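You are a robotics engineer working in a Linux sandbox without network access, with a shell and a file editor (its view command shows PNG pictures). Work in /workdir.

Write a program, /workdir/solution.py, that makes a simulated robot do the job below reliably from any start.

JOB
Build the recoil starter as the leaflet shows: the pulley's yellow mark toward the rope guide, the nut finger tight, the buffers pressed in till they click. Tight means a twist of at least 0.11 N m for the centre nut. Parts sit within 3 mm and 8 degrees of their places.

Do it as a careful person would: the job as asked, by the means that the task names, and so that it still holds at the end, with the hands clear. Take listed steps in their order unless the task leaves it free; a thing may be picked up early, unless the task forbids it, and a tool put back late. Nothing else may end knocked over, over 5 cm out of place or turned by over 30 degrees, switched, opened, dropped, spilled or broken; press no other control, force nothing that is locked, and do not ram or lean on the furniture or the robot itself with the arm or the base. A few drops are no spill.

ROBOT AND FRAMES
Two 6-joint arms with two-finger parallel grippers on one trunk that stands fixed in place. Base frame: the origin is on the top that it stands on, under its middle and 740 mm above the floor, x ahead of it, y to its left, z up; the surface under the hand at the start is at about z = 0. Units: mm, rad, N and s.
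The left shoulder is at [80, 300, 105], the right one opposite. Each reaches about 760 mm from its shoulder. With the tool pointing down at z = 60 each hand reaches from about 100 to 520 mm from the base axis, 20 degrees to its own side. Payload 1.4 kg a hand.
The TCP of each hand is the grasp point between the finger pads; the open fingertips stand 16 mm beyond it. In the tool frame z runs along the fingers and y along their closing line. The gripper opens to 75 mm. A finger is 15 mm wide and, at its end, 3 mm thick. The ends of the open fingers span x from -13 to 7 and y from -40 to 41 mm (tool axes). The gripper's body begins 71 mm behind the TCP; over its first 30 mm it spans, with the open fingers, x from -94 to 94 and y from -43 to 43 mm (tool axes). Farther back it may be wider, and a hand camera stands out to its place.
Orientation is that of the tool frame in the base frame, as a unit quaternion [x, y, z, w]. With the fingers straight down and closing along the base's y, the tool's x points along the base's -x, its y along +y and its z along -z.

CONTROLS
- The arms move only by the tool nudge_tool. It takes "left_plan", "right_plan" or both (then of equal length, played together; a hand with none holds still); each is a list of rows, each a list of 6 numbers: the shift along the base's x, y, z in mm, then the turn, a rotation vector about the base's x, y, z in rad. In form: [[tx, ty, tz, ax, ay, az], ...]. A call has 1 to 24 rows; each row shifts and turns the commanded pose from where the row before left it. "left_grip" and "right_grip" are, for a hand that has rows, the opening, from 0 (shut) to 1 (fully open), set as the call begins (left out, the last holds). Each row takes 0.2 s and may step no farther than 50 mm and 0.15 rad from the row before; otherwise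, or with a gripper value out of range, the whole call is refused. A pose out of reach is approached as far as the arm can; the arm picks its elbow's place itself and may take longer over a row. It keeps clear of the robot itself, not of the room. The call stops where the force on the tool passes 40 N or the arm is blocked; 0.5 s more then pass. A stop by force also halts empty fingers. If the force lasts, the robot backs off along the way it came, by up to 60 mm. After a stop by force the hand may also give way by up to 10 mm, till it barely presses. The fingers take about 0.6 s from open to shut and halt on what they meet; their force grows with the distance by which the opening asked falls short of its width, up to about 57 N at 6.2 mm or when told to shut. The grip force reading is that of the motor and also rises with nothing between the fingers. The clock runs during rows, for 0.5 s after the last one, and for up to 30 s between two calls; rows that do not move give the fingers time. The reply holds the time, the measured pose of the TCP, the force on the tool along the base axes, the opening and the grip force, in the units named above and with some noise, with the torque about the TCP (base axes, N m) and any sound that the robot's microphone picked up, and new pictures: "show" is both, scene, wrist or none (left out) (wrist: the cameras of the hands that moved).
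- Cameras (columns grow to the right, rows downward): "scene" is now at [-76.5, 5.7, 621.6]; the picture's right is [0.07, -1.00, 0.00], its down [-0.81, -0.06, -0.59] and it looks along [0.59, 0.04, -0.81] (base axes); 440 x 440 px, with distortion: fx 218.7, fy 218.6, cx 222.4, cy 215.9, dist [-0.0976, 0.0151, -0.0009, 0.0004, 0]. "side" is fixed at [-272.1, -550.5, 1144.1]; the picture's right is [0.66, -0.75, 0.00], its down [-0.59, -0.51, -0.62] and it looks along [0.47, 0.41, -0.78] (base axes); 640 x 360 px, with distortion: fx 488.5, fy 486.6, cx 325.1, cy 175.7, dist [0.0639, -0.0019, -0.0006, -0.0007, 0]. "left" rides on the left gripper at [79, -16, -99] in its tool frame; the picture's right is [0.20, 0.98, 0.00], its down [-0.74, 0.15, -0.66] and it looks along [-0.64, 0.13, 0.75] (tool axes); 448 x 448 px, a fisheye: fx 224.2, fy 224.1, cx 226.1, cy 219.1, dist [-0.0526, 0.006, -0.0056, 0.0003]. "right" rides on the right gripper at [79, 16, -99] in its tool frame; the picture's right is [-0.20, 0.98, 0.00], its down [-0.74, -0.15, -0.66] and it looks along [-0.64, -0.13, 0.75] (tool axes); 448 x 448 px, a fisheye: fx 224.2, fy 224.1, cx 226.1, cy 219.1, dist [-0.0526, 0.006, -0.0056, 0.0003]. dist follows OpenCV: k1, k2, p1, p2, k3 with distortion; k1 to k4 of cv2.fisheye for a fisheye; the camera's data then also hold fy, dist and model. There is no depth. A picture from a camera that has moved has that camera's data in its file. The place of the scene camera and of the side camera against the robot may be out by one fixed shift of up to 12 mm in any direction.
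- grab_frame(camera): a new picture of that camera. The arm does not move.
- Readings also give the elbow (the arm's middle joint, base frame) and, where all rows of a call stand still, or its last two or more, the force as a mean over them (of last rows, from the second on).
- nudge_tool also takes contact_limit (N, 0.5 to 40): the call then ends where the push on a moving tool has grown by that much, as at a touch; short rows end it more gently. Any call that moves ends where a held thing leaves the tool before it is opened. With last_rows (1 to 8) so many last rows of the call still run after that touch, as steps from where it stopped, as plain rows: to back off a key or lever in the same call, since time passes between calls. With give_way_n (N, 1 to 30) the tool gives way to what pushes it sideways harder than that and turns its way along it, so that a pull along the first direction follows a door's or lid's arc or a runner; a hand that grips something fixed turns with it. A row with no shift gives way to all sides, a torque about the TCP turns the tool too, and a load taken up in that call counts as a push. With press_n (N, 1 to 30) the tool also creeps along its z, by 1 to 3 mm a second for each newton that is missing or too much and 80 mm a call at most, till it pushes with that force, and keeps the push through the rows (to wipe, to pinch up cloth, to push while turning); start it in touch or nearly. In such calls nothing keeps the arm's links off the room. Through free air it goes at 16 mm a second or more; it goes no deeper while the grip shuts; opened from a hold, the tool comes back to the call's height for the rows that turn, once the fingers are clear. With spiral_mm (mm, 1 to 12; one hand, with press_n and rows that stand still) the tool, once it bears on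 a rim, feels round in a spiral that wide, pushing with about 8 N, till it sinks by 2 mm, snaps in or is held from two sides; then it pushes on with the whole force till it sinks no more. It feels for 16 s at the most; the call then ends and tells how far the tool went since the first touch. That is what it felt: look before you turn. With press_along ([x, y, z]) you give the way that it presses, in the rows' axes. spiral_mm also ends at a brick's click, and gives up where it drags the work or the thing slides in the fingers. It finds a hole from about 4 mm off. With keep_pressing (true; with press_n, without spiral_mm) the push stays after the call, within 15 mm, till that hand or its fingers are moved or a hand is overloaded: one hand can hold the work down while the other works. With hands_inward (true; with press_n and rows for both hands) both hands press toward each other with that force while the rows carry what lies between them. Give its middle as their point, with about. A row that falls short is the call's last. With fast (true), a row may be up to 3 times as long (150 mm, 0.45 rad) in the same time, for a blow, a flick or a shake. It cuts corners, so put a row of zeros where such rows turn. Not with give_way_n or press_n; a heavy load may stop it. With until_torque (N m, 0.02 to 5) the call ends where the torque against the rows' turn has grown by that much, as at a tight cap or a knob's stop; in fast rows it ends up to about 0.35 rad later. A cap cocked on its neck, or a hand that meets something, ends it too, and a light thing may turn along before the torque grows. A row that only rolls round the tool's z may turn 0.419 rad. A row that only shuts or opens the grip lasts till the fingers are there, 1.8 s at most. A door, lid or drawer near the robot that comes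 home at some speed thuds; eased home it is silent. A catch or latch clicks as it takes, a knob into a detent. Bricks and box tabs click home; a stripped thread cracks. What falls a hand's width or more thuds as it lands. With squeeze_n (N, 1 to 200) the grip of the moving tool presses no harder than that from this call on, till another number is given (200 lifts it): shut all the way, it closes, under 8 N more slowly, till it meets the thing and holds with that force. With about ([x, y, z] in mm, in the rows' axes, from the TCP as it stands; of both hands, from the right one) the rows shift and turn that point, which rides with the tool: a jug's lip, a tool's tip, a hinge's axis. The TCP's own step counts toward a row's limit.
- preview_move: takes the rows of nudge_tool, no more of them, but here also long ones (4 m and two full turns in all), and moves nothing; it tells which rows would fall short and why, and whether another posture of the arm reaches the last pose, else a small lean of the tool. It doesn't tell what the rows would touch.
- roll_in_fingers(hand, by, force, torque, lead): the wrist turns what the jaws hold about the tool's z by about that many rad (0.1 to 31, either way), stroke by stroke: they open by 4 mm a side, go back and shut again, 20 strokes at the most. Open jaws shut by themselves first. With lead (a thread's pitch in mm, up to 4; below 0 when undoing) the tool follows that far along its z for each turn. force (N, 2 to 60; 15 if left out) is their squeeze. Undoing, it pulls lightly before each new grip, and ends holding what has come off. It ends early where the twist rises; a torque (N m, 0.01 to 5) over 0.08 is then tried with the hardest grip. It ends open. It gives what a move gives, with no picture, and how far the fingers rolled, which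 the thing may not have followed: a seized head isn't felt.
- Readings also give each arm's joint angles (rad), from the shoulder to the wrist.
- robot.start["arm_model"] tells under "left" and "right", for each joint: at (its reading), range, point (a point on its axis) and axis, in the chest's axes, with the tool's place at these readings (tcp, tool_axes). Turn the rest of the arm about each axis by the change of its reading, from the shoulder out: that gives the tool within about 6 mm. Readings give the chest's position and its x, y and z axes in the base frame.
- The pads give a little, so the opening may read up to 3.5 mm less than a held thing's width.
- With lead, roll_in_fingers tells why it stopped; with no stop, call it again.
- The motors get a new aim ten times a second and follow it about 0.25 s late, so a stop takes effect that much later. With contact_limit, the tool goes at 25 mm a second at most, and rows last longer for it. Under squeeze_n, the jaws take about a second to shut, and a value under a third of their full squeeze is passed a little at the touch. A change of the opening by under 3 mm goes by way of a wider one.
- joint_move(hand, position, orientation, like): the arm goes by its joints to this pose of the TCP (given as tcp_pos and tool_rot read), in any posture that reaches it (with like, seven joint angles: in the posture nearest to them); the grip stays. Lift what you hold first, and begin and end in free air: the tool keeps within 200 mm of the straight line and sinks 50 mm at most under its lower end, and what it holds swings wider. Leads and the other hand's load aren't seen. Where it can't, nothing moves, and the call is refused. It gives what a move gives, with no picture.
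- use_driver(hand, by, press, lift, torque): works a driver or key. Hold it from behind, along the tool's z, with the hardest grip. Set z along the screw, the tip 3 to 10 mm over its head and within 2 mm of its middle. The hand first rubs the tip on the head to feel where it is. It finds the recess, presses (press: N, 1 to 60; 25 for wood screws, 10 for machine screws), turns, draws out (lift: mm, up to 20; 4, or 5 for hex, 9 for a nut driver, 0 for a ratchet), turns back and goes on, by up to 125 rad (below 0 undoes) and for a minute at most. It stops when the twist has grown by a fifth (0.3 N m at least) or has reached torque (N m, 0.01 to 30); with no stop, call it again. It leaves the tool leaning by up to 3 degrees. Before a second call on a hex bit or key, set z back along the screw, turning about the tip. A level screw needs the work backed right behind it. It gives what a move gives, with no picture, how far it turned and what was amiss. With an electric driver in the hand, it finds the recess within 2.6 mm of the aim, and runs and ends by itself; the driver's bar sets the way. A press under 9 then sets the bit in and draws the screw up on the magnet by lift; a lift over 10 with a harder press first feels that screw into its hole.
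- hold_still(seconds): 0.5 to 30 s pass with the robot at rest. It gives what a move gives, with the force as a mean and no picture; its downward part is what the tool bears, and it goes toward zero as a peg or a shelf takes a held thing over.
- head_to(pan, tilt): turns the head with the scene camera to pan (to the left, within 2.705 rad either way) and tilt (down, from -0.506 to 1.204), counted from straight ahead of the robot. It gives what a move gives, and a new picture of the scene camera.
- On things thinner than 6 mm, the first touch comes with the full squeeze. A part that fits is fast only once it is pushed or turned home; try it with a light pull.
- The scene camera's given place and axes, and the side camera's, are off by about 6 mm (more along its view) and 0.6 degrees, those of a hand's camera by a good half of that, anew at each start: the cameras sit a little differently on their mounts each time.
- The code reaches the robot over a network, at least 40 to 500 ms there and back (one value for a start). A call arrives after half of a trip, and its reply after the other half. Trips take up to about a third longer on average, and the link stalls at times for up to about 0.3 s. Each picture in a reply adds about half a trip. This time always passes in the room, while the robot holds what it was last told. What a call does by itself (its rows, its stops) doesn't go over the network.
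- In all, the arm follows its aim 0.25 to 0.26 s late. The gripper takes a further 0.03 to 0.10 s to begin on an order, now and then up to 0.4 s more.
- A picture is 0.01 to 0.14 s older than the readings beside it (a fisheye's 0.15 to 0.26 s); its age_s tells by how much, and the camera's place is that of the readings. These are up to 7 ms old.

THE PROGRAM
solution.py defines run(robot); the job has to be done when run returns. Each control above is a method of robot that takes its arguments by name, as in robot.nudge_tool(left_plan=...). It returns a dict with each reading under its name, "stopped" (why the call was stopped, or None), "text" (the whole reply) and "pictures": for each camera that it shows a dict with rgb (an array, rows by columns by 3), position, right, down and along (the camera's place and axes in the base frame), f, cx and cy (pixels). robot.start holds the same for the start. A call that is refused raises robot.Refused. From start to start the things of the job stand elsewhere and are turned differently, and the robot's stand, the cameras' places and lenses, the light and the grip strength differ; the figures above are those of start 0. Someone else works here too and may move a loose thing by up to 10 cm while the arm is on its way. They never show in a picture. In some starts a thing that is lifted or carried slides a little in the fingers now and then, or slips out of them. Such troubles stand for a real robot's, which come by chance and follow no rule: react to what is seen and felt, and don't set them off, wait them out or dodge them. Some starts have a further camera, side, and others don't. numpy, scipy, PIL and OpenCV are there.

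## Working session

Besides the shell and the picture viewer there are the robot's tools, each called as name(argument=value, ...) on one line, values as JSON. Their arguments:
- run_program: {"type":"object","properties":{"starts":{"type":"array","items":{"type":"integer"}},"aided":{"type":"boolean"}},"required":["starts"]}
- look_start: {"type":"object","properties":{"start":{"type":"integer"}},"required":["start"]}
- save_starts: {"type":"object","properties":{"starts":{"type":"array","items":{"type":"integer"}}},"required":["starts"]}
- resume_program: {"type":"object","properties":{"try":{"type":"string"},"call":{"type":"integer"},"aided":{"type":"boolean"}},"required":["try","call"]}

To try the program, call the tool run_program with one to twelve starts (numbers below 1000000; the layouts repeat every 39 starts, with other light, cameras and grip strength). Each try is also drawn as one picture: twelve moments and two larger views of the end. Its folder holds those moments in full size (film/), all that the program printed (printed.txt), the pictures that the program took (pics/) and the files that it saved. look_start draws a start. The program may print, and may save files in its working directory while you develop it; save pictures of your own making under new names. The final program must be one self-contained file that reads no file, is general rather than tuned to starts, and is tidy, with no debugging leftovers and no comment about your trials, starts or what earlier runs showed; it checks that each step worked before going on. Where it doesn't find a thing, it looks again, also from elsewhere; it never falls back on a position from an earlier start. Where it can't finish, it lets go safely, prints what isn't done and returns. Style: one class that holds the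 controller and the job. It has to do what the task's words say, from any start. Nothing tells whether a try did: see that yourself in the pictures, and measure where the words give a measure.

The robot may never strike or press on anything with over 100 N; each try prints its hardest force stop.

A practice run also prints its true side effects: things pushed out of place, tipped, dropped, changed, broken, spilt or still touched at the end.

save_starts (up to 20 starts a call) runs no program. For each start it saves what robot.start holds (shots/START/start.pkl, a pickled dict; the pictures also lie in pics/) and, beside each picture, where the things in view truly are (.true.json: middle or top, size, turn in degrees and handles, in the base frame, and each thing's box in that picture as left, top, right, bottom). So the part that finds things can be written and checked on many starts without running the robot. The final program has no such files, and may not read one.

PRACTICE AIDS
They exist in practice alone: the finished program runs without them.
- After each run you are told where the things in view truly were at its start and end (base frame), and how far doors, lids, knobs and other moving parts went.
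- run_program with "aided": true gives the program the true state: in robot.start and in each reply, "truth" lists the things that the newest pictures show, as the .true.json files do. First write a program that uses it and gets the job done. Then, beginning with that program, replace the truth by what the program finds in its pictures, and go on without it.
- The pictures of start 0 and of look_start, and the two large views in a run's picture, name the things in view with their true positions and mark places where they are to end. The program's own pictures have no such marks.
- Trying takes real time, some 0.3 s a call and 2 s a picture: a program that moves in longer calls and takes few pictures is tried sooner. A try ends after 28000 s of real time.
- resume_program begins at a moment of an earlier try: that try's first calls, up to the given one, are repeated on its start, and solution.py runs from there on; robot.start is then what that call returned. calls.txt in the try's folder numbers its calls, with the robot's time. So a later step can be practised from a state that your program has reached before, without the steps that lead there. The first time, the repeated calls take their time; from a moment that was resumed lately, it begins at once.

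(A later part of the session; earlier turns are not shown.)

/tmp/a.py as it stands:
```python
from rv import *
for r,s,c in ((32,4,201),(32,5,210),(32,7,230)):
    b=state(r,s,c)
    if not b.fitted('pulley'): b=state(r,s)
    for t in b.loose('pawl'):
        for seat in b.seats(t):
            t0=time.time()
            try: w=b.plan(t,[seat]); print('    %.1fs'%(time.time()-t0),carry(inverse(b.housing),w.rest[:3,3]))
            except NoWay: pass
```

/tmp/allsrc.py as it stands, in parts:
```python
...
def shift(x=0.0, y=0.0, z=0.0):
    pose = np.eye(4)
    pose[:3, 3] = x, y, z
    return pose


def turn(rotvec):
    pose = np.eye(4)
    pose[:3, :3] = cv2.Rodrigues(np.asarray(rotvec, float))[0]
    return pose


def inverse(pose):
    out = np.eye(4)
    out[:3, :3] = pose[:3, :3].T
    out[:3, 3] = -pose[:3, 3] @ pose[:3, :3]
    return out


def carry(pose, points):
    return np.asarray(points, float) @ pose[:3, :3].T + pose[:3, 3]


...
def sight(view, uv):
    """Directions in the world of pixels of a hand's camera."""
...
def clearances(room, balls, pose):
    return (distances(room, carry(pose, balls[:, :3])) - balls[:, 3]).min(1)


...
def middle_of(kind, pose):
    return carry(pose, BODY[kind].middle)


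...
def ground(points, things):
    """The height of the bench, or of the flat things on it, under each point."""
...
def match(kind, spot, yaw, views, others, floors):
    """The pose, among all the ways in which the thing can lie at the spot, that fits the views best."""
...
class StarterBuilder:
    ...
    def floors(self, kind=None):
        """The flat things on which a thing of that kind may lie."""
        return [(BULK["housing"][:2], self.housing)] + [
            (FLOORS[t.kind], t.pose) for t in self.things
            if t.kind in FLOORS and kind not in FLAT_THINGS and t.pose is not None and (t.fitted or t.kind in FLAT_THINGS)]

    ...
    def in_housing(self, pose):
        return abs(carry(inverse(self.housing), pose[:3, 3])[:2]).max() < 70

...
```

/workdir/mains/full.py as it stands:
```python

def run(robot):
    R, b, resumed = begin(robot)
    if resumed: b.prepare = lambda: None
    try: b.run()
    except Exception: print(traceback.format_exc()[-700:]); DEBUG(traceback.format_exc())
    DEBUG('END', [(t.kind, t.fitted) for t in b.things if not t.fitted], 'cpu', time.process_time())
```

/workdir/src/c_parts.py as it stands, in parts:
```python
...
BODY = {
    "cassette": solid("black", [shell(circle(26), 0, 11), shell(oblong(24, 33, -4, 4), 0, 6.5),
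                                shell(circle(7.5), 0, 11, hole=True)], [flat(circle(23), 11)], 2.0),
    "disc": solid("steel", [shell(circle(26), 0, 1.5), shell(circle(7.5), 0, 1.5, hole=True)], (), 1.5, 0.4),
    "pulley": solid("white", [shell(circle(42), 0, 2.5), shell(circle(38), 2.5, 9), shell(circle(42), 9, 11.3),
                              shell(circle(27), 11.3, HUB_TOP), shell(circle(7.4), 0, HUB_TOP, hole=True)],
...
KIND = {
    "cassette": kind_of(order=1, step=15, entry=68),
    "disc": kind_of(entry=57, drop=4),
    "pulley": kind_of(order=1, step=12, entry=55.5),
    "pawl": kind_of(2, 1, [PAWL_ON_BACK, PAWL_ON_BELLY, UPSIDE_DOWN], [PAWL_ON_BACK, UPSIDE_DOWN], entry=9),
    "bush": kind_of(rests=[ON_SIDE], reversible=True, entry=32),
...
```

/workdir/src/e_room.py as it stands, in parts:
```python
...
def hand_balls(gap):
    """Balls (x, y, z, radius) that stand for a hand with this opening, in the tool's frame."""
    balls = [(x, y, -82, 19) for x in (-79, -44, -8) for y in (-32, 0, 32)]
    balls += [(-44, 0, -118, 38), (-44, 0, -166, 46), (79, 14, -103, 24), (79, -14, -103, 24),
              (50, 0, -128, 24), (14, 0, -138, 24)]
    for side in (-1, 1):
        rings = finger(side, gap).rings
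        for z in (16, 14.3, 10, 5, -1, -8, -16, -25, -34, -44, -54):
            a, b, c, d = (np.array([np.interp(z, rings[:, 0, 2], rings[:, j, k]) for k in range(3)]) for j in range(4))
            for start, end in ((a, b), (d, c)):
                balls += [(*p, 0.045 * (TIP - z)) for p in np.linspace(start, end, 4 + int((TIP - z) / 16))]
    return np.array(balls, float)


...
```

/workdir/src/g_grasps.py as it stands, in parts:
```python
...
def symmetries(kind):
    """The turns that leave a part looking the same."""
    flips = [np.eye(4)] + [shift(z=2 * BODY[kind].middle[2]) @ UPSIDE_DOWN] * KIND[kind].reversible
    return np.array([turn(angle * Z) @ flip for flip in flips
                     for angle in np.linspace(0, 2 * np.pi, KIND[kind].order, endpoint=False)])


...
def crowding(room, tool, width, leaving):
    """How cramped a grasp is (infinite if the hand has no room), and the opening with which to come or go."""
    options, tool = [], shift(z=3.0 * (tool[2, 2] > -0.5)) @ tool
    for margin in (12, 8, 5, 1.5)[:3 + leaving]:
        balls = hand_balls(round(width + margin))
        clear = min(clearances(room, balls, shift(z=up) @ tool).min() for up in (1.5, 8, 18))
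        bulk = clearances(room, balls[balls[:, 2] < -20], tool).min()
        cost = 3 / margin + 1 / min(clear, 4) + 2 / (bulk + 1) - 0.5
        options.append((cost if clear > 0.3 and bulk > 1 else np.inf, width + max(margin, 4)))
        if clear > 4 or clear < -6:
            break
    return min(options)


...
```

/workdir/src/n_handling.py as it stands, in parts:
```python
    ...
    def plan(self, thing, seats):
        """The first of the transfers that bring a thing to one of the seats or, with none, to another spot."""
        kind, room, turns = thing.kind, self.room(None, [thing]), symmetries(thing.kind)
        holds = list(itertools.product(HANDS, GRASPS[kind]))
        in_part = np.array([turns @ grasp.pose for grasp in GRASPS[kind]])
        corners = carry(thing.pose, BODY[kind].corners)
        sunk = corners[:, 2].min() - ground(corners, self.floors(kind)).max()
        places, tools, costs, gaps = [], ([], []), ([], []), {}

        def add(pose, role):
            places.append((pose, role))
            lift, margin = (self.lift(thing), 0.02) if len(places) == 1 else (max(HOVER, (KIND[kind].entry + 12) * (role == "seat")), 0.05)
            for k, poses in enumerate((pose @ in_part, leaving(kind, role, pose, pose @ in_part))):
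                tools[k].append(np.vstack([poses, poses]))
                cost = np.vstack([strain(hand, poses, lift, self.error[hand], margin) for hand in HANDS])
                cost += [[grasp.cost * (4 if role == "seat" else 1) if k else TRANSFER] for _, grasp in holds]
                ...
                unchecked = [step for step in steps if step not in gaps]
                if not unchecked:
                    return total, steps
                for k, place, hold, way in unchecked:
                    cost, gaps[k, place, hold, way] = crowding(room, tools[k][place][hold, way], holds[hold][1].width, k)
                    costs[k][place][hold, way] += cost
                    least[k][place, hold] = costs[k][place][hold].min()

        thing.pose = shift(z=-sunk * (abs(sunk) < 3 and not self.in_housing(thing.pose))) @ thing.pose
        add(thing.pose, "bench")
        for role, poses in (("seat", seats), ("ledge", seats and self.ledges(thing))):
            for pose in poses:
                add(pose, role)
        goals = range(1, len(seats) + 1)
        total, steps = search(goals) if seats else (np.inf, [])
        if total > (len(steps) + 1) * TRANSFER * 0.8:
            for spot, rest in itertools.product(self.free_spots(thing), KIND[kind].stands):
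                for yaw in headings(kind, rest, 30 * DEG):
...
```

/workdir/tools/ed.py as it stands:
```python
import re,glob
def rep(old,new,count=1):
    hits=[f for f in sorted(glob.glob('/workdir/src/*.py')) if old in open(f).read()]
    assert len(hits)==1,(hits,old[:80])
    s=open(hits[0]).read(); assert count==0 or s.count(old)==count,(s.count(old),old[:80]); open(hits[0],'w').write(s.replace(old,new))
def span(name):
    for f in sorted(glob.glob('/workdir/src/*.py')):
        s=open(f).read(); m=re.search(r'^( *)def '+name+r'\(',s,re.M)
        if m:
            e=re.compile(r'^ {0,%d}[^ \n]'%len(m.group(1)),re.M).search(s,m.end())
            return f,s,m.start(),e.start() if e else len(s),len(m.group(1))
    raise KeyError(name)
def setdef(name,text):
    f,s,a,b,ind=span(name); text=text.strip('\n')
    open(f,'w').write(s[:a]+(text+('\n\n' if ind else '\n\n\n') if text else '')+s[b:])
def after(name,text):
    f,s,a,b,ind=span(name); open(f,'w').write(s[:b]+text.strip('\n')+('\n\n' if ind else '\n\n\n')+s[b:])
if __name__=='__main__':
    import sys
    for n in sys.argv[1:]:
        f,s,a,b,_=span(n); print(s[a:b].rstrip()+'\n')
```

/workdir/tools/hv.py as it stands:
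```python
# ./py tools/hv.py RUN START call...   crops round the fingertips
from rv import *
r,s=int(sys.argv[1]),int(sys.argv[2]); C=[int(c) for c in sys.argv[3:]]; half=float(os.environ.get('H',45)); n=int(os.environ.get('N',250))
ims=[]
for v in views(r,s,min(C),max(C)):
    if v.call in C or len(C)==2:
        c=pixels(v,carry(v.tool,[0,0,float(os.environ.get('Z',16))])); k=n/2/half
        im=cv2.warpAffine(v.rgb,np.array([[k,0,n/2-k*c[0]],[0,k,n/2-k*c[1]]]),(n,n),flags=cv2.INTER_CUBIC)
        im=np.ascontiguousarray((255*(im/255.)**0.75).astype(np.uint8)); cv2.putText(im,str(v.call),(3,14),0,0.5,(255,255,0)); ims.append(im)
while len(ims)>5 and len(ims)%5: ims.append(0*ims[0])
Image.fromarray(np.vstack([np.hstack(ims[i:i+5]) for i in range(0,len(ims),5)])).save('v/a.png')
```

```bash
cd /workdir; sed -n '3p;8p;20p;30p' /tmp/top.txt; W=130 ./lg 33 4 | grep -v '] pulley\|lower\|CK\|located\|hover\|misfit.*[0-9][0-9]\.[0-9]* .* .* .* ' | head -90
```

```text
13896 0.0 process_a+ | 0 0.0 kthreadd | 0 0.0 pool_work+ | 
13900 0.0 process_a+ | 0 0.0 kthreadd | 0 0.0 pool_work+ | 
14692 0.0 process_a+ | 0 0.0 kthreadd | 0 0.0 pool_work+ | 
14692 0.0 process_a+ | 0 0.0 kthreadd | 0 0.0 pool_work+ | 
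[c201] resumed 434.30
[c205] plan pawl 10.50 [('r',0,'b',5,[14,4,12],20),('r',61,'l',5,[4,-14,-73],16),('r',61,'l',16,[48,12,22],36.5),('r',1,'s',16,[-4
[c212] gripped 8.00 36.40 [ 1.13 -0.08 -0.27 0.11 0.56 -0.09]
[c216] in hand 0.38 54 [-1.97 -0.02 -1.48 0.12 -0.15 -0.08] gap 8.00
[c233] plan pawl 6.60 [('r',0,'b',16,[49,10,20],36.5),('r',1,'s',16,[-5,41,-83],36.5)]
[c239] gripped 24.20 31.50 [-0.82 -0.66 0.6 0. 0.34 -0.19]
[c243] in hand 0.67 61 [-0.07 -0.11 -0.07 -0.5 0.4 0.92] gap 24.20
[c251] insert pawl 0.00 0.00 0.19
[c258] misfit pawl [-0.56 1.39 -0.64 0.09 0.23 -2.37]
[c263] plan pawl 10.70 [('r',0,'b',1,[0,0,21],20),('r',37,'l',1,[0,0,108],13),('l',37,'l',20,[-15,-44,81],36.5),('l',1,'s',20,[42,
[c269] gripped 8.30 34.80 [-0.19 0.25 0.04 -0.04 0.33 -0.28]
[c273] in hand 0.24 48 [-3.22 0.07 -1.64 0.05 2.44 0.68] gap 8.30
[c288] plan pawl 7.20 [('l',0,'b',21,[-17,-42,82],36.5),('l',1,'s',21,[46,-20,-18],36.5)]
[c300] TROUBLE something is in the hand's way
[c306] plan pawl 7.10 [('l',0,'b',21,[-16,-42,84],36.5),('l',1,'s',21,[46,-19,-17],36.5)]
[c315] TROUBLE something is in the hand's way
[c321] plan pawl 7.10 [('l',0,'b',21,[-16,-42,85],36.5),('l',1,'s',21,[46,-19,-18],36.5)]
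[c334] gripped 23.80 30.90 [-1.81 0.67 1.44 -0.95 0.1 -0.85]
[c338] in hand 0.38 83 [-0.6 -0.12 0.58 -0.27 -6.5 1.13] gap 23.80
[c345] insert pawl 0.00 0.00 0.02
[c355] misfit pawl [ 0.69 -0.08 -0.43 0.07 0.18 -3.53]
[c355] plan pawl 3.40 [('r',0,'b',8,[0,0,53],36.5),('r',1,'s',8,[0,0,57],36.5)]
[c362] gripped 24.00 31.50 [ 0.06 -0.28 -1.17 -0.15 0.34 -0.15]
[c371] misfit pawl [ 1.3 -1.01 0.39 0.06 0.51 2.25]
[c375] misfit pawl [ 0.05 0.65 0.64 0.28 -0.24 -2.28]
[c380] misfit pawl [ 1.42 -1.03 0.35 0.03 0.39 1.45]
[c385] plan bush 3.50 [('r',0,'b',2,[0,0,52],31.8),('r',1,'s',2,[0,0,-94],31.8)]
[c391] gripped 18.80 30.80 [-0.09 -0.38 -0.51 -0.16 0.39 -0.55]
[c395] in hand 0.47 107 [ 0.38 -0.02 0.08 -0. -1.31 0.03] gap 18.80
[c406] insert bush 0.00 0.00 -0.07
[c413] misfit bush [-0.76 0.77 -0.15 0.13 -0.08 0.24]
[c420] plan retainer 3.60 [('l',0,'b',1,[-1,-12,89],33),('l',1,'s',1,[2,12,-102],33)]
[c426] gripped 20.70 31.80 [ 0.62 0.82 0.84 -0.19 0.66 -0.73]
[c431] in hand 0.52 129 [-0.96 0.19 -0.42 0.76 0.85 0.21] gap 20.70
[c442] insert retainer 0.00 0.00 -1.65
[c452] misfit retainer [-0.16 0.04 -2.07 1.18 2.4 -3.16]
[c457] plan nut 3.40 [('r',0,'b',2,[0,0,70],25.9),('r',3,'s',2,[0,0,103],25.9)]
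[c464] gripped 13.10 32.70 [ 0.8 -0.08 -0.42 -0.07 0.36 -0.48]
[c467] in hand 0.27 62 [ 0.37 -0.11 0.08 0.02 -0.22 0. ] gap 13.10
[c472] insert nut 0.00 0.00 -1.53
[c480] misfit nut [ 0.4 -0.54 -0.61 -0.16 -0.06 -0.53]
[c480] wrench [(-2.08,'right',180),(-1.42,'right',169)]
[c486] gripped 12.80 32.80 [ 0.15 -0.22 -0.78 -0.05 -0.09 -0.62]
[c487] stroke None -139.47 5.20 gap 12.90 -0.05 [-1.1,-1.6,0.3] [-0.71 1.89 0.99 0.21 1.08 0.09]
[c491] stroke None -180.00 4.70 gap 13.20 0.06 [-0.5,-2.6,0.6] [-0.73 1.6 -0.17 0.68 0.73 0.1 ]
[c498] stroke None -4.00 4.65 gap 13.00 0.00 [0.7,0,1.9] [ 1.05 -0.64 -0.1 -0.48 0.21 0.47]
[c499] stroke None -176.00 4.16 gap 13.00 0.02 [-0.7,-1.1,0.3] [-1.03 2.11 0.2 0.61 1.15 0.21]
[c503] stroke None -180.00 3.66 gap 12.80 -0.01 [-1.3,-0.2,0.2] [-1.07 2.11 0.5 0.61 0.9 0.24]
[c507] stroke None -180.00 3.16 gap 13.30 -0.04 [0.3,-1.3,0.5] [-0.91 2.26 0.68 0.78 0.93 -0.01]
[c511] stroke None -180.00 2.66 gap 12.90 -0.03 [-0.2,-1.3,0.7] [-0.85 1.98 0.32 0.45 0.85 0.33]
[c515] stroke None -180.00 2.16 gap 12.90 -0.01 [-0.4,-0.8,0.7] [-0.4 1.42 0.62 0.52 0.93 0.07]
[c519] stroke None -180.00 1.66 gap 12.90 0.04 [0,-1.1,-0.5] [-1.22 2.14 -0.01 0.68 0.98 -0.02]
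[c523] stroke None -180.00 1.16 gap 13.00 0.01 [-2.5,-1.3,0.7] [-1.23 2.62 0.3 0.56 1.03 0.07]
[c527] stroke None -180.00 0.66 gap 12.90 -0.04 [-0.2,-0.9,0.4] [-0.53 1.68 0.24 0.32 1.02 -0.05]
[c531] stroke None -180.00 0.16 gap 13.00 0.04 [-1.9,-2.1,-0.1] [-0.21 1.56 0.62 0.51 0.95 0.23]
[c535] stroke None -180.00 -0.34 gap 13.00 -0.01 [-0.1,-0.8,1.3] [-1.4 2.29 0.73 0.67 1.25 0.1 ]
[c539] stroke STOP torque grew by the amount asked -58.41 -0.50 gap 13.00 -0.04 [-0.5,-0.6,0.1] [-1.07 0.13 1.31 -0.05 0.61 -0. ]
[c543] stroke None -4.00 -0.55 gap 13.00 0.11 [1.2,0.5,1.6] [-1. 0.1 1.42 -0.08 0.53 -1.29]
[c547] stroke None -4.00 -0.60 gap 13.00 0.17 [0.5,-0.6,-0.8] [-1.01 0.01 1.43 -0.13 0.54 -1.63]
[c551] stroke None -4.00 -0.64 gap 13.00 0.17 [0.6,-0.2,0.7] [-1.16 0.09 1.44 0.01 0.67 -1.84]
[c555] stroke None -4.00 -0.69 gap 13.10 0.22 [0.7,-1.3,-0.6] [-1.35 0.1 1.65 0.25 0.59 -2.13]
[c563] misfit nut [-0.39 -0.35 -5.78 -0.06 -0.18 -1.16]
[c579] plan guide 3.50 [('l',0,'b',3,[12,-2,-10],27),('l',1,'s',3,[11,-6,-29],27)]
[c586] gripped 14.30 32.10 [ 0.22 0.37 0.94 0.12 0.69 -0.5 ]
[c589] in hand 0.25 113 [-0.7 0.1 -0.22 -0.31 0.3 1.46] gap 14.30
[c601] insert guide 0.00 0.00 -1.70
[c611] misfit guide [-0.09 0.24 0.39 -0.08 -0.37 0.73]
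[c616] plan baffle 3.30 [('r',0,'b',41,[0,0,66],16.1),('r',1,'s',41,[0,0,104],16.1)]
[c624] gripped 2.90 32.30 [ 0.31 0.27 -0.49 -0.05 0.06 0.15]
[c627] in hand 0.43 311 [-4.2 0.32 -0.83 0.01 0.03 -5.49] gap 2.90
[c636] insert baffle 0.00 0.00 -0.45
[c645] misfit baffle [ 0.21 0.54 -0.14 0.14 -0. -0.04]
[c650] plan buffer 3.30 [('r',0,'b',2,[0,-2,-92],31),('r',4,'s',2,[0,0,-91],31)]
[c657] gripped 17.50 31.20 [ 0.18 0.17 0.4 0.21 -0.14 0.47]
[c660] in hand 0.71 67 [ 0.62 -0.05 0.25 0.47 -0.77 0.08] gap 17.50
[c669] insert buffer 0.00 0.00 7.95
[c675] insert buffer 1.30 0.00 7.97
[c677] in hand 0.73 68 [ 0.13 0.01 0.09 0.4 0.48 -0.03] gap 17.50
[c684] insert buffer -0.65 1.13 8.82
[c693] insert buffer -0.65 -1.13 -0.85
[c693] pressed -0.85 1
[c701] misfit buffer [-0.51 0.38 -0.44 -0.16 -0.28 0.59]
[c706] plan buffer 3.20 [('r',0,'b',2,[0,0,-55],31),('r',3,'s',2,[0,0,91],31)]
[c712] gripped 17.80 31.50 [-0.2 -0.76 0.94 0.26 0. 0.25]
[c716] in hand 0.18 68 [-0.08 -0.03 -0.01 -0.07 -0.1 -0. ] gap 17.80
[c724] insert buffer 0.00 0.00 -0.38
[c724] pressed -0.38 1
[c731] misfit buffer [ 0.46 -0.77 -0.02 0.1 -0.29 -0.23]
[c736] plan buffer 3.20 [('r',0,'b',2,[0,0,90],31),('r',1,'s',2,[0,0,-98],31)]
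[c742] gripped 17.60 30.50 [ 0.17 0.18 0.71 -0.05 0.14 0.23]
```

```bash
cd /workdir && cat rw; ./rw 33 4 left 290 300 | sed 's/finger_gap.*//' ; ./rw 33 4 left 323 334 | sed 's/finger_gap.*//' ;  ./lg 33 4 280 | head -22; H=50 N=300 ./py tools/hv.py 33 4 216 273 291 323 338
```

```text
#!/bin/bash
# ./rw RUN START hand from to
python3 - "$@" <<'P'
import sys,re
r,s,h,a,b=sys.argv[1:6]
for blk in open('/workdir/runs/%03d_start%s/raw.txt'%(int(r),s)).read().split('# ')[1:]:
    L=blk.strip().split('\n'); n=int(L[0].split()[0])
    if int(a)<=n<=int(b):
        o='right' if h=='left' else 'left'
        print(' '.join(l for l in L if not re.match(r'(%s_|chest|head|time_s|.*_joint|.*_elbow|.*tool_rot)'%o,l)).replace(h+'_','').replace('nudge_tool ','').replace(', ',',')[:330])
P
290 {'right_plan': ([-50.54,5.86,0.83,-0.04,0.01,-0.1],3)} tcp_pos: [143.7,406.3,161.3] wrist_force: [0.2,-0.1,0.2] torque: [0.02,-0.01,0.05] 
291 {'plan': ([282.66,-293.12,-3.8,-0.84,0.29,0.01],24),'grip': 0.4866666666666667} tcp_pos: [423.8,115.7,157.3] wrist_force: [-2.0,0.2,-0.6] torque: [-0.01,-0.02,0.0] 
292 {'plan': ([-15.22,-84.06,-103.99,0.02,0.39,-0.02],10),'grip': 0.4866666666666667} tcp_pos: [411.6,29.2,53.6] wrist_force: [-0.6,0.2,1.1] torque: [-0.01,0.01,0.05] 
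293 grab_frame {'camera': 'left'} taken
294 {'plan': ([-2.69,0.11,-10.16,0.0,0.01,0.05],3)} tcp_pos: [407.0,30.3,38.8] wrist_force: [0.7,-0.1,-0.3] torque: [-0.02,-0.02,-0.01] 
295 {'plan': ([1.78,-0.73,-2.22,-0.0,-0.0,0.0],2)} tcp_pos: [407.4,29.8,39.1] wrist_force: [-1.1,0.5,-0.5] torque: [0.01,-0.04,-0.02] 
296 {'plan': ([1.32,-0.37,-2.35,0.0,0.0,0.0],2)} tcp_pos: [408.9,29.5,39.1] wrist_force: [-1.0,0.4,0.1] torque: [-0.02,0.01,0.0] 
297 {'plan': ([0.07,-0.17,-2.38,0.0,0.0,0.0],2)} tcp_pos: [410.4,29.1,36.8] wrist_force: [-0.7,0.0,0.7] torque: [0.0,0.04,-0.01] 
298 {'plan': ([-0.03,-0.02,-8.0,-0.0,-0.0,0.0],3)} tcp_pos: [411.2,29.3,33.8] wrist_force: [2.4,0.7,3.4] torque: [0.42,-0.25,0.09] 
299 {'plan': ([-2.06,-0.06,-5.28,0.0,0.0,0.0],2)} tcp_pos: [410.2,28.8,33.2] wrist_force: [-0.5,0.2,4.4] torque: [0.45,-0.32,0.1] 
300 {'plan': ([-1.04,0.34,-4.79,0.0,0.0,0.0],2)} tcp_pos: [410.4,28.3,33.2] wrist_force: [0.7,1.1,6.0] torque: [0.61,-0.5,0.12] 
323 {'plan': ([5.53,13.45,-77.95,0.1,0.66,0.52],14),'grip': 0.4866666666666667} tcp_pos: [409.1,30.4,56.4] wrist_force: [-1.2,0.0,0.4] torque: [0.01,0.0,0.03] 
324 grab_frame {'camera': 'left'} taken
325 {'plan': ([0.22,0.19,-12.35,0.0,-0.0,0.03],4)} tcp_pos: [408.4,31.1,39.6] wrist_force: [-0.1,-0.3,0.5] torque: [0.02,-0.01,0.01] 
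326 {'plan': ([0.85,-0.5,-2.66,0.0,-0.0,0.0],2)} tcp_pos: [408.8,30.9,39.5] wrist_force: [-0.1,0.0,-0.2] torque: [0.03,0.01,-0.01] 
327 {'plan': ([0.54,-0.35,-2.4,0.0,0.0,0.0],2)} tcp_pos: [409.4,30.6,38.9] wrist_force: [-0.7,0.8,-0.4] torque: [0.0,-0.01,-0.05] 
328 {'plan': ([0.09,-0.14,-1.69,0.0,0.0,0.0],2)} tcp_pos: [410.4,30.0,36.6] wrist_force: [0.1,-0.5,0.4] torque: [-0.04,0.03,-0.01] 
329 {'plan': ([-0.03,-0.02,-8.0,0.0,-0.0,0.0],3)} tcp_pos: [410.7,30.2,31.7] wrist_force: [1.1,-1.0,2.4] torque: [0.22,-0.21,0.0] 
330 {'plan': ([-0.94,0.14,-2.79,0.0,0.0,0.0],2)} tcp_pos: [410.8,30.3,31.4] wrist_force: [-0.1,-1.0,3.4] torque: [0.36,-0.25,0.02] 
331 {'plan': ([-1.1,0.07,-2.46,0.0,0.0,0.0],2)} tcp_pos: [410.6,30.0,31.2] wrist_force: [1.0,0.6,4.0] torque: [0.4,-0.32,0.05] 
332 {'plan': ([-0.94,0.3,-2.26,0.0,0.0,0.0],2)} tcp_pos: [410.2,29.7,30.9] wrist_force: [0.6,-1.3,4.3] torque: [0.47,-0.35,0.08] 
333 {'plan': ([-0.64,0.53,-1.95,0.0,0.0,0.0],2)} tcp_pos: [410.3,29.7,30.9] wrist_force: [0.6,-0.1,4.3] torque: [0.53,-0.4,0.06] 
334 {'plan': ([0.0,0.0,0.0,0.0,0.0,0.0],3),'squeeze_n': 35,'grip': 0.0} tcp_pos: [410.4,28.7,30.5] wrist_force: [2.0,0.4,3.8] mean force: [0.74,0.15,4.44] torque: [0.3,-0.23,-0.05] 
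[c280] lower -8.38 [ 0.57 1.07 0.23 0.68 -0.52 -0.19] [0,-0.1,4.9] None
[c283] CK cpu 17
[c286] pulley 0.63 [ 0.22 0.31 35. 0. 0. 0.2 ] sd 0.46 [([340,-60,48],-90,0)]
[c288] pulley 0.61 [-0.11 0.67 35. 0. 0. -0.03] sd 0.43 [([340,-60,48],-90,0)]
[c288] located pawl 0.64 [399.54 17.83 21.86] tilt 92.70 [([346,-76,58],-90,0),([405,19,22],158,90)]
[c288] misfit pawl [ 60.21 62.47 -36.01 18.36 116.04 108.43]
[c288] plan pawl 7.20 [('l',0,'b',21,[-17,-42,82],36.5),('l',1,'s',21,[46,-20,-18],36.5)]
[c293] pulley 0.54 [ 0.27 0.65 35. 0. 0. -1.85] sd 1.48 [([340,-60,48],-90,0)]
[c293] hover 0.49 95 [-1.97 0.02 0.02 0.01 -0. 2.63]
[c300] TROUBLE something is in the hand's way
[c302] CK cpu 20
[c304] pulley 0.48 [-0.28 0.59 35. 0. 0. -0.12] sd 0.51 [([340,-60,48],-90,0)]
[c306] pulley 0.58 [-0.32 0.55 35. 0. 0. 0.81] sd 3.67 [([340,-60,48],-90,0)]
[c306] located pawl 0.55 [398.85 18.32 22.21] tilt 91.95 [([346,-76,58],-90,0),([405,19,22],158,90)]
[c306] misfit pawl [ 59.96 63.02 -35.63 17.02 115.41 109.08]
[c306] plan pawl 7.10 [('l',0,'b',21,[-16,-42,84],36.5),('l',1,'s',21,[46,-19,-17],36.5)]
[c309] pulley 0.53 [ 0.36 0.65 35. 0. 0. -0.72] sd 1.56 [([340,-60,48],-90,0)]
[c309] hover 0.48 95 [-0.59 0.64 -0.01 0.03 -0.01 1.5 ]
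[c315] TROUBLE something is in the hand's way
[c317] CK cpu 24
[c319] pulley 0.49 [-0.25 0.6 35. 0. 0. -0.21] sd 0.45 [([340,-60,48],-90,0)]
[c321] pulley 0.58 [-0.35 0.37 35. 0. 0. 0.44] sd 3.56 [([340,-60,48],-90,0)]
```

View /workdir/v/a.png

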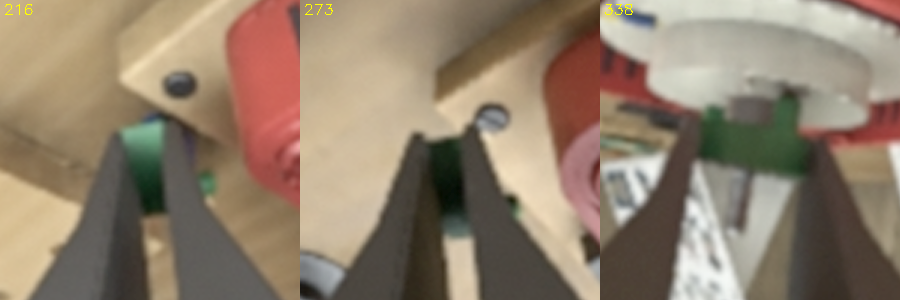

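```bash
cd /workdir && cat > /tmp/e.py <<'E'
from ed import *
after('ground','''
def settled(kind, pose, floors):
    """The pose without the small lean and the gap under it that are errors of sight."""
    ups = np.vstack([(rest @ symmetries(kind))[:, 2, :3] for rest in KIND[kind].rests]) @ pose[:3, :3].T
    lean = np.cross(ups[ups[:, 2].argmax()], Z)
    if np.linalg.norm(lean) * BODY[kind].radius < 1.4:
        middle = shift(*middle_of(kind, pose))
        pose = middle @ turn(lean) @ inverse(middle) @ pose
    corners = carry(pose, BODY[kind].corners)
    gap = corners[:, 2].min() - ground(corners, floors).max()
    return shift(z=-gap * (abs(gap) < 3)) @ pose
''')
rep('''        corners = carry(thing.pose, BODY[kind].corners)
        sunk = corners[:, 2].min() - ground(corners, self.floors(kind)).max()
''','')
rep('''        thing.pose = shift(z=-sunk * (abs(sunk) < 3 and not self.in_housing(thing.pose))) @ thing.pose
''','''        thing.pose = settled(kind, thing.pose, self.floors(kind))
''')
rep('''    balls += [(-44, 0, -118, 38)''','''    balls += [(-90, y, -75, 5) for y in (-39, 39)]
    balls += [(-44, 0, -118, 38)''')
rep('''        bulk = clearances(room, balls[balls[:, 2] < -20], tool).min()
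''','''        bulk = clearances(room, balls[balls[:, 2] < -20], tool).min()
''')
E
./py /tmp/e.py; ./py /tmp/a.py | cut -c1-260 | sed 's/, /,/g' | grep plan; ./build mains/full.py
cat > sm <<'E'
#!/usr/bin/env python3
# ./sm RUN [starts] : one-line story of each try
import sys,glob,re
for d in sorted(glob.glob('/workdir/runs/%03d_start*'%int(sys.argv[1])),key=lambda d:int(d.split('start')[-1])):
    s=d.split('start')[-1]
    if sys.argv[2:] and s not in sys.argv[2:]: continue
    out=[];last=None;n=0
    try: L=open(d+'/log.txt').read().split('\n')
    except OSError: continue
    for l in L:
        m=re.match(r'\[c(\d+) p(\d+) t(\d+)\] +(\S+) ?(.*)',l)
        if not m: continue
        c,p,t,w,r=m.groups()
        if w=='plan':
            k=r.split()[0][:3]; roles=re.findall(r"'([bsl])', \d+, \[",r)
            out.append(((' %s@%s:'%(k,c)) if k!=last else '')+(roles[1] if roles else 'X')); last=k; n=0
        elif w=='insert':
            n+=1
            if n>1: out.append('.')
        elif w=='TROUBLE': out.append('<%s %s>'%(c,r.replace('the ','')[:28]) if 'no way to take' not in r else '!')
        elif w=='wrench': out.append('W')
        elif w=='END': out.append(' END c%s p%s left=%d %s'%(c,p,r.count('False'),r.split(']')[-1]))
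    print(s+':'+''.join(out))
E
chmod +x sm; ./sm 33
```

```text
plan pawl 10.5 [('r',0,'b',5,[15,3,10],20),('r',60,'l',5,[4,-14,-73],16),('r',60,'l',16,[48,12,22],36.5),('r',1,'s',16,[-3,41,-85],36.5)]
plan pawl 11.1 [('r',0,'b',5,[15,3,10],20),('r',37,'l',5,[-6,14,114],16),('l',37,'l',20,[-15,-44,81],36.5),('l',1,'s',20,[42,-18,-19],36.5)]
plan pawl 17.7 [('r',0,'b',23,[16,-32,-61],17.2),('r',187,'b',23,[9,-35,-75],17.2),('l',187,'b',22,[-3,-36,85],17.2),('l',156,'b',22,[35,7,10],17.2),('l',156,'b',0,[0,0,-70],20),('l',42,'l',0,[0,0,111],20),('r',
plan pawl 18.4 [('r',0,'b',23,[16,-32,-61],17.2),('r',187,'b',23,[9,-35,-75],17.2),('l',187,'b',22,[-3,-36,85],17.2),('l',156,'b',22,[35,7,10],17.2),('l',156,'b',3,[3,-15,-79],20),('l',37,'l',3,[15,4,14],13),('l'
plan pawl 10.5 [('r',0,'b',5,[11,10,43],20),('r',60,'l',5,[4,-14,-74],16),('r',60,'l',16,[49,10,20],36.5),('r',1,'s',16,[-3,41,-85],36.5)]
plan pawl 10.6 [('r',0,'b',1,[0,0,40],20),('r',37,'l',1,[0,0,107],13),('l',37,'l',20,[-15,-44,81],36.5),('l',1,'s',20,[42,-17,-18],36.5)]
plan pawl 10.3 [('r',0,'b',3,[7,2,5],20),('r',43,'l',3,[14,4,17],20),('r',43,'l',16,[-8,-49,-89],36.5),('r',1,'s',16,[-3,41,-85],36.5)]
plan pawl 10.7 [('r',0,'b',3,[7,2,5],20),('r',37,'l',3,[6,-14,-68],13),('l',37,'l',20,[-15,-44,81],36.5),('l',1,'s',20,[42,-17,-18],36.5)]
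plan pawl 10.0 [('r',0,'b',0,[0,0,-47],20),('r',42,'l',0,[0,0,16],20),('r',42,'l',16,[-10,-49,-92],36.5),('r',1,'s',16,[-16,38,-65],36.5)]
plan pawl 10.4 [('r',0,'b',0,[0,0,-47],20),('r',42,'l',0,[0,0,16],20),('r',42,'l',16,[-10,-49,-92],36.5),('r',1,'s',16,[-27,-32,47],36.5)]
plan pawl 17.7 [('r',0,'b',23,[5,-37,-71],17.2),('r',165,'b',23,[34,12,18],17.2),('l',165,'b',22,[-10,-35,73],17.2),('l',104,'b',22,[17,-32,-60],17.2),('r',104,'b',0,[0,0,67],20),('r',42,'l',0,[0,0,16],20),('r',
plan pawl 18.1 [('r',0,'b',23,[5,-37,-71],17.2),('r',165,'b',23,[34,12,18],17.2),('l',165,'b',22,[-10,-35,73],17.2),('l',104,'b',22,[17,-32,-60],17.2),('r',104,'b',0,[0,0,67],20),('r',42,'l',0,[0,0,16],20),('r',
2028 solution.py
4: paw@205:lsls<300 something is in hand's way>s<315 something is in hand's way>ss bus@385:s ret@420:s nut@457:sW gui@579:s baf@616:s buf@650:s...sss<774 buffer is no longer in its p>s END c815 p147 left=2  cpu 94.58
```

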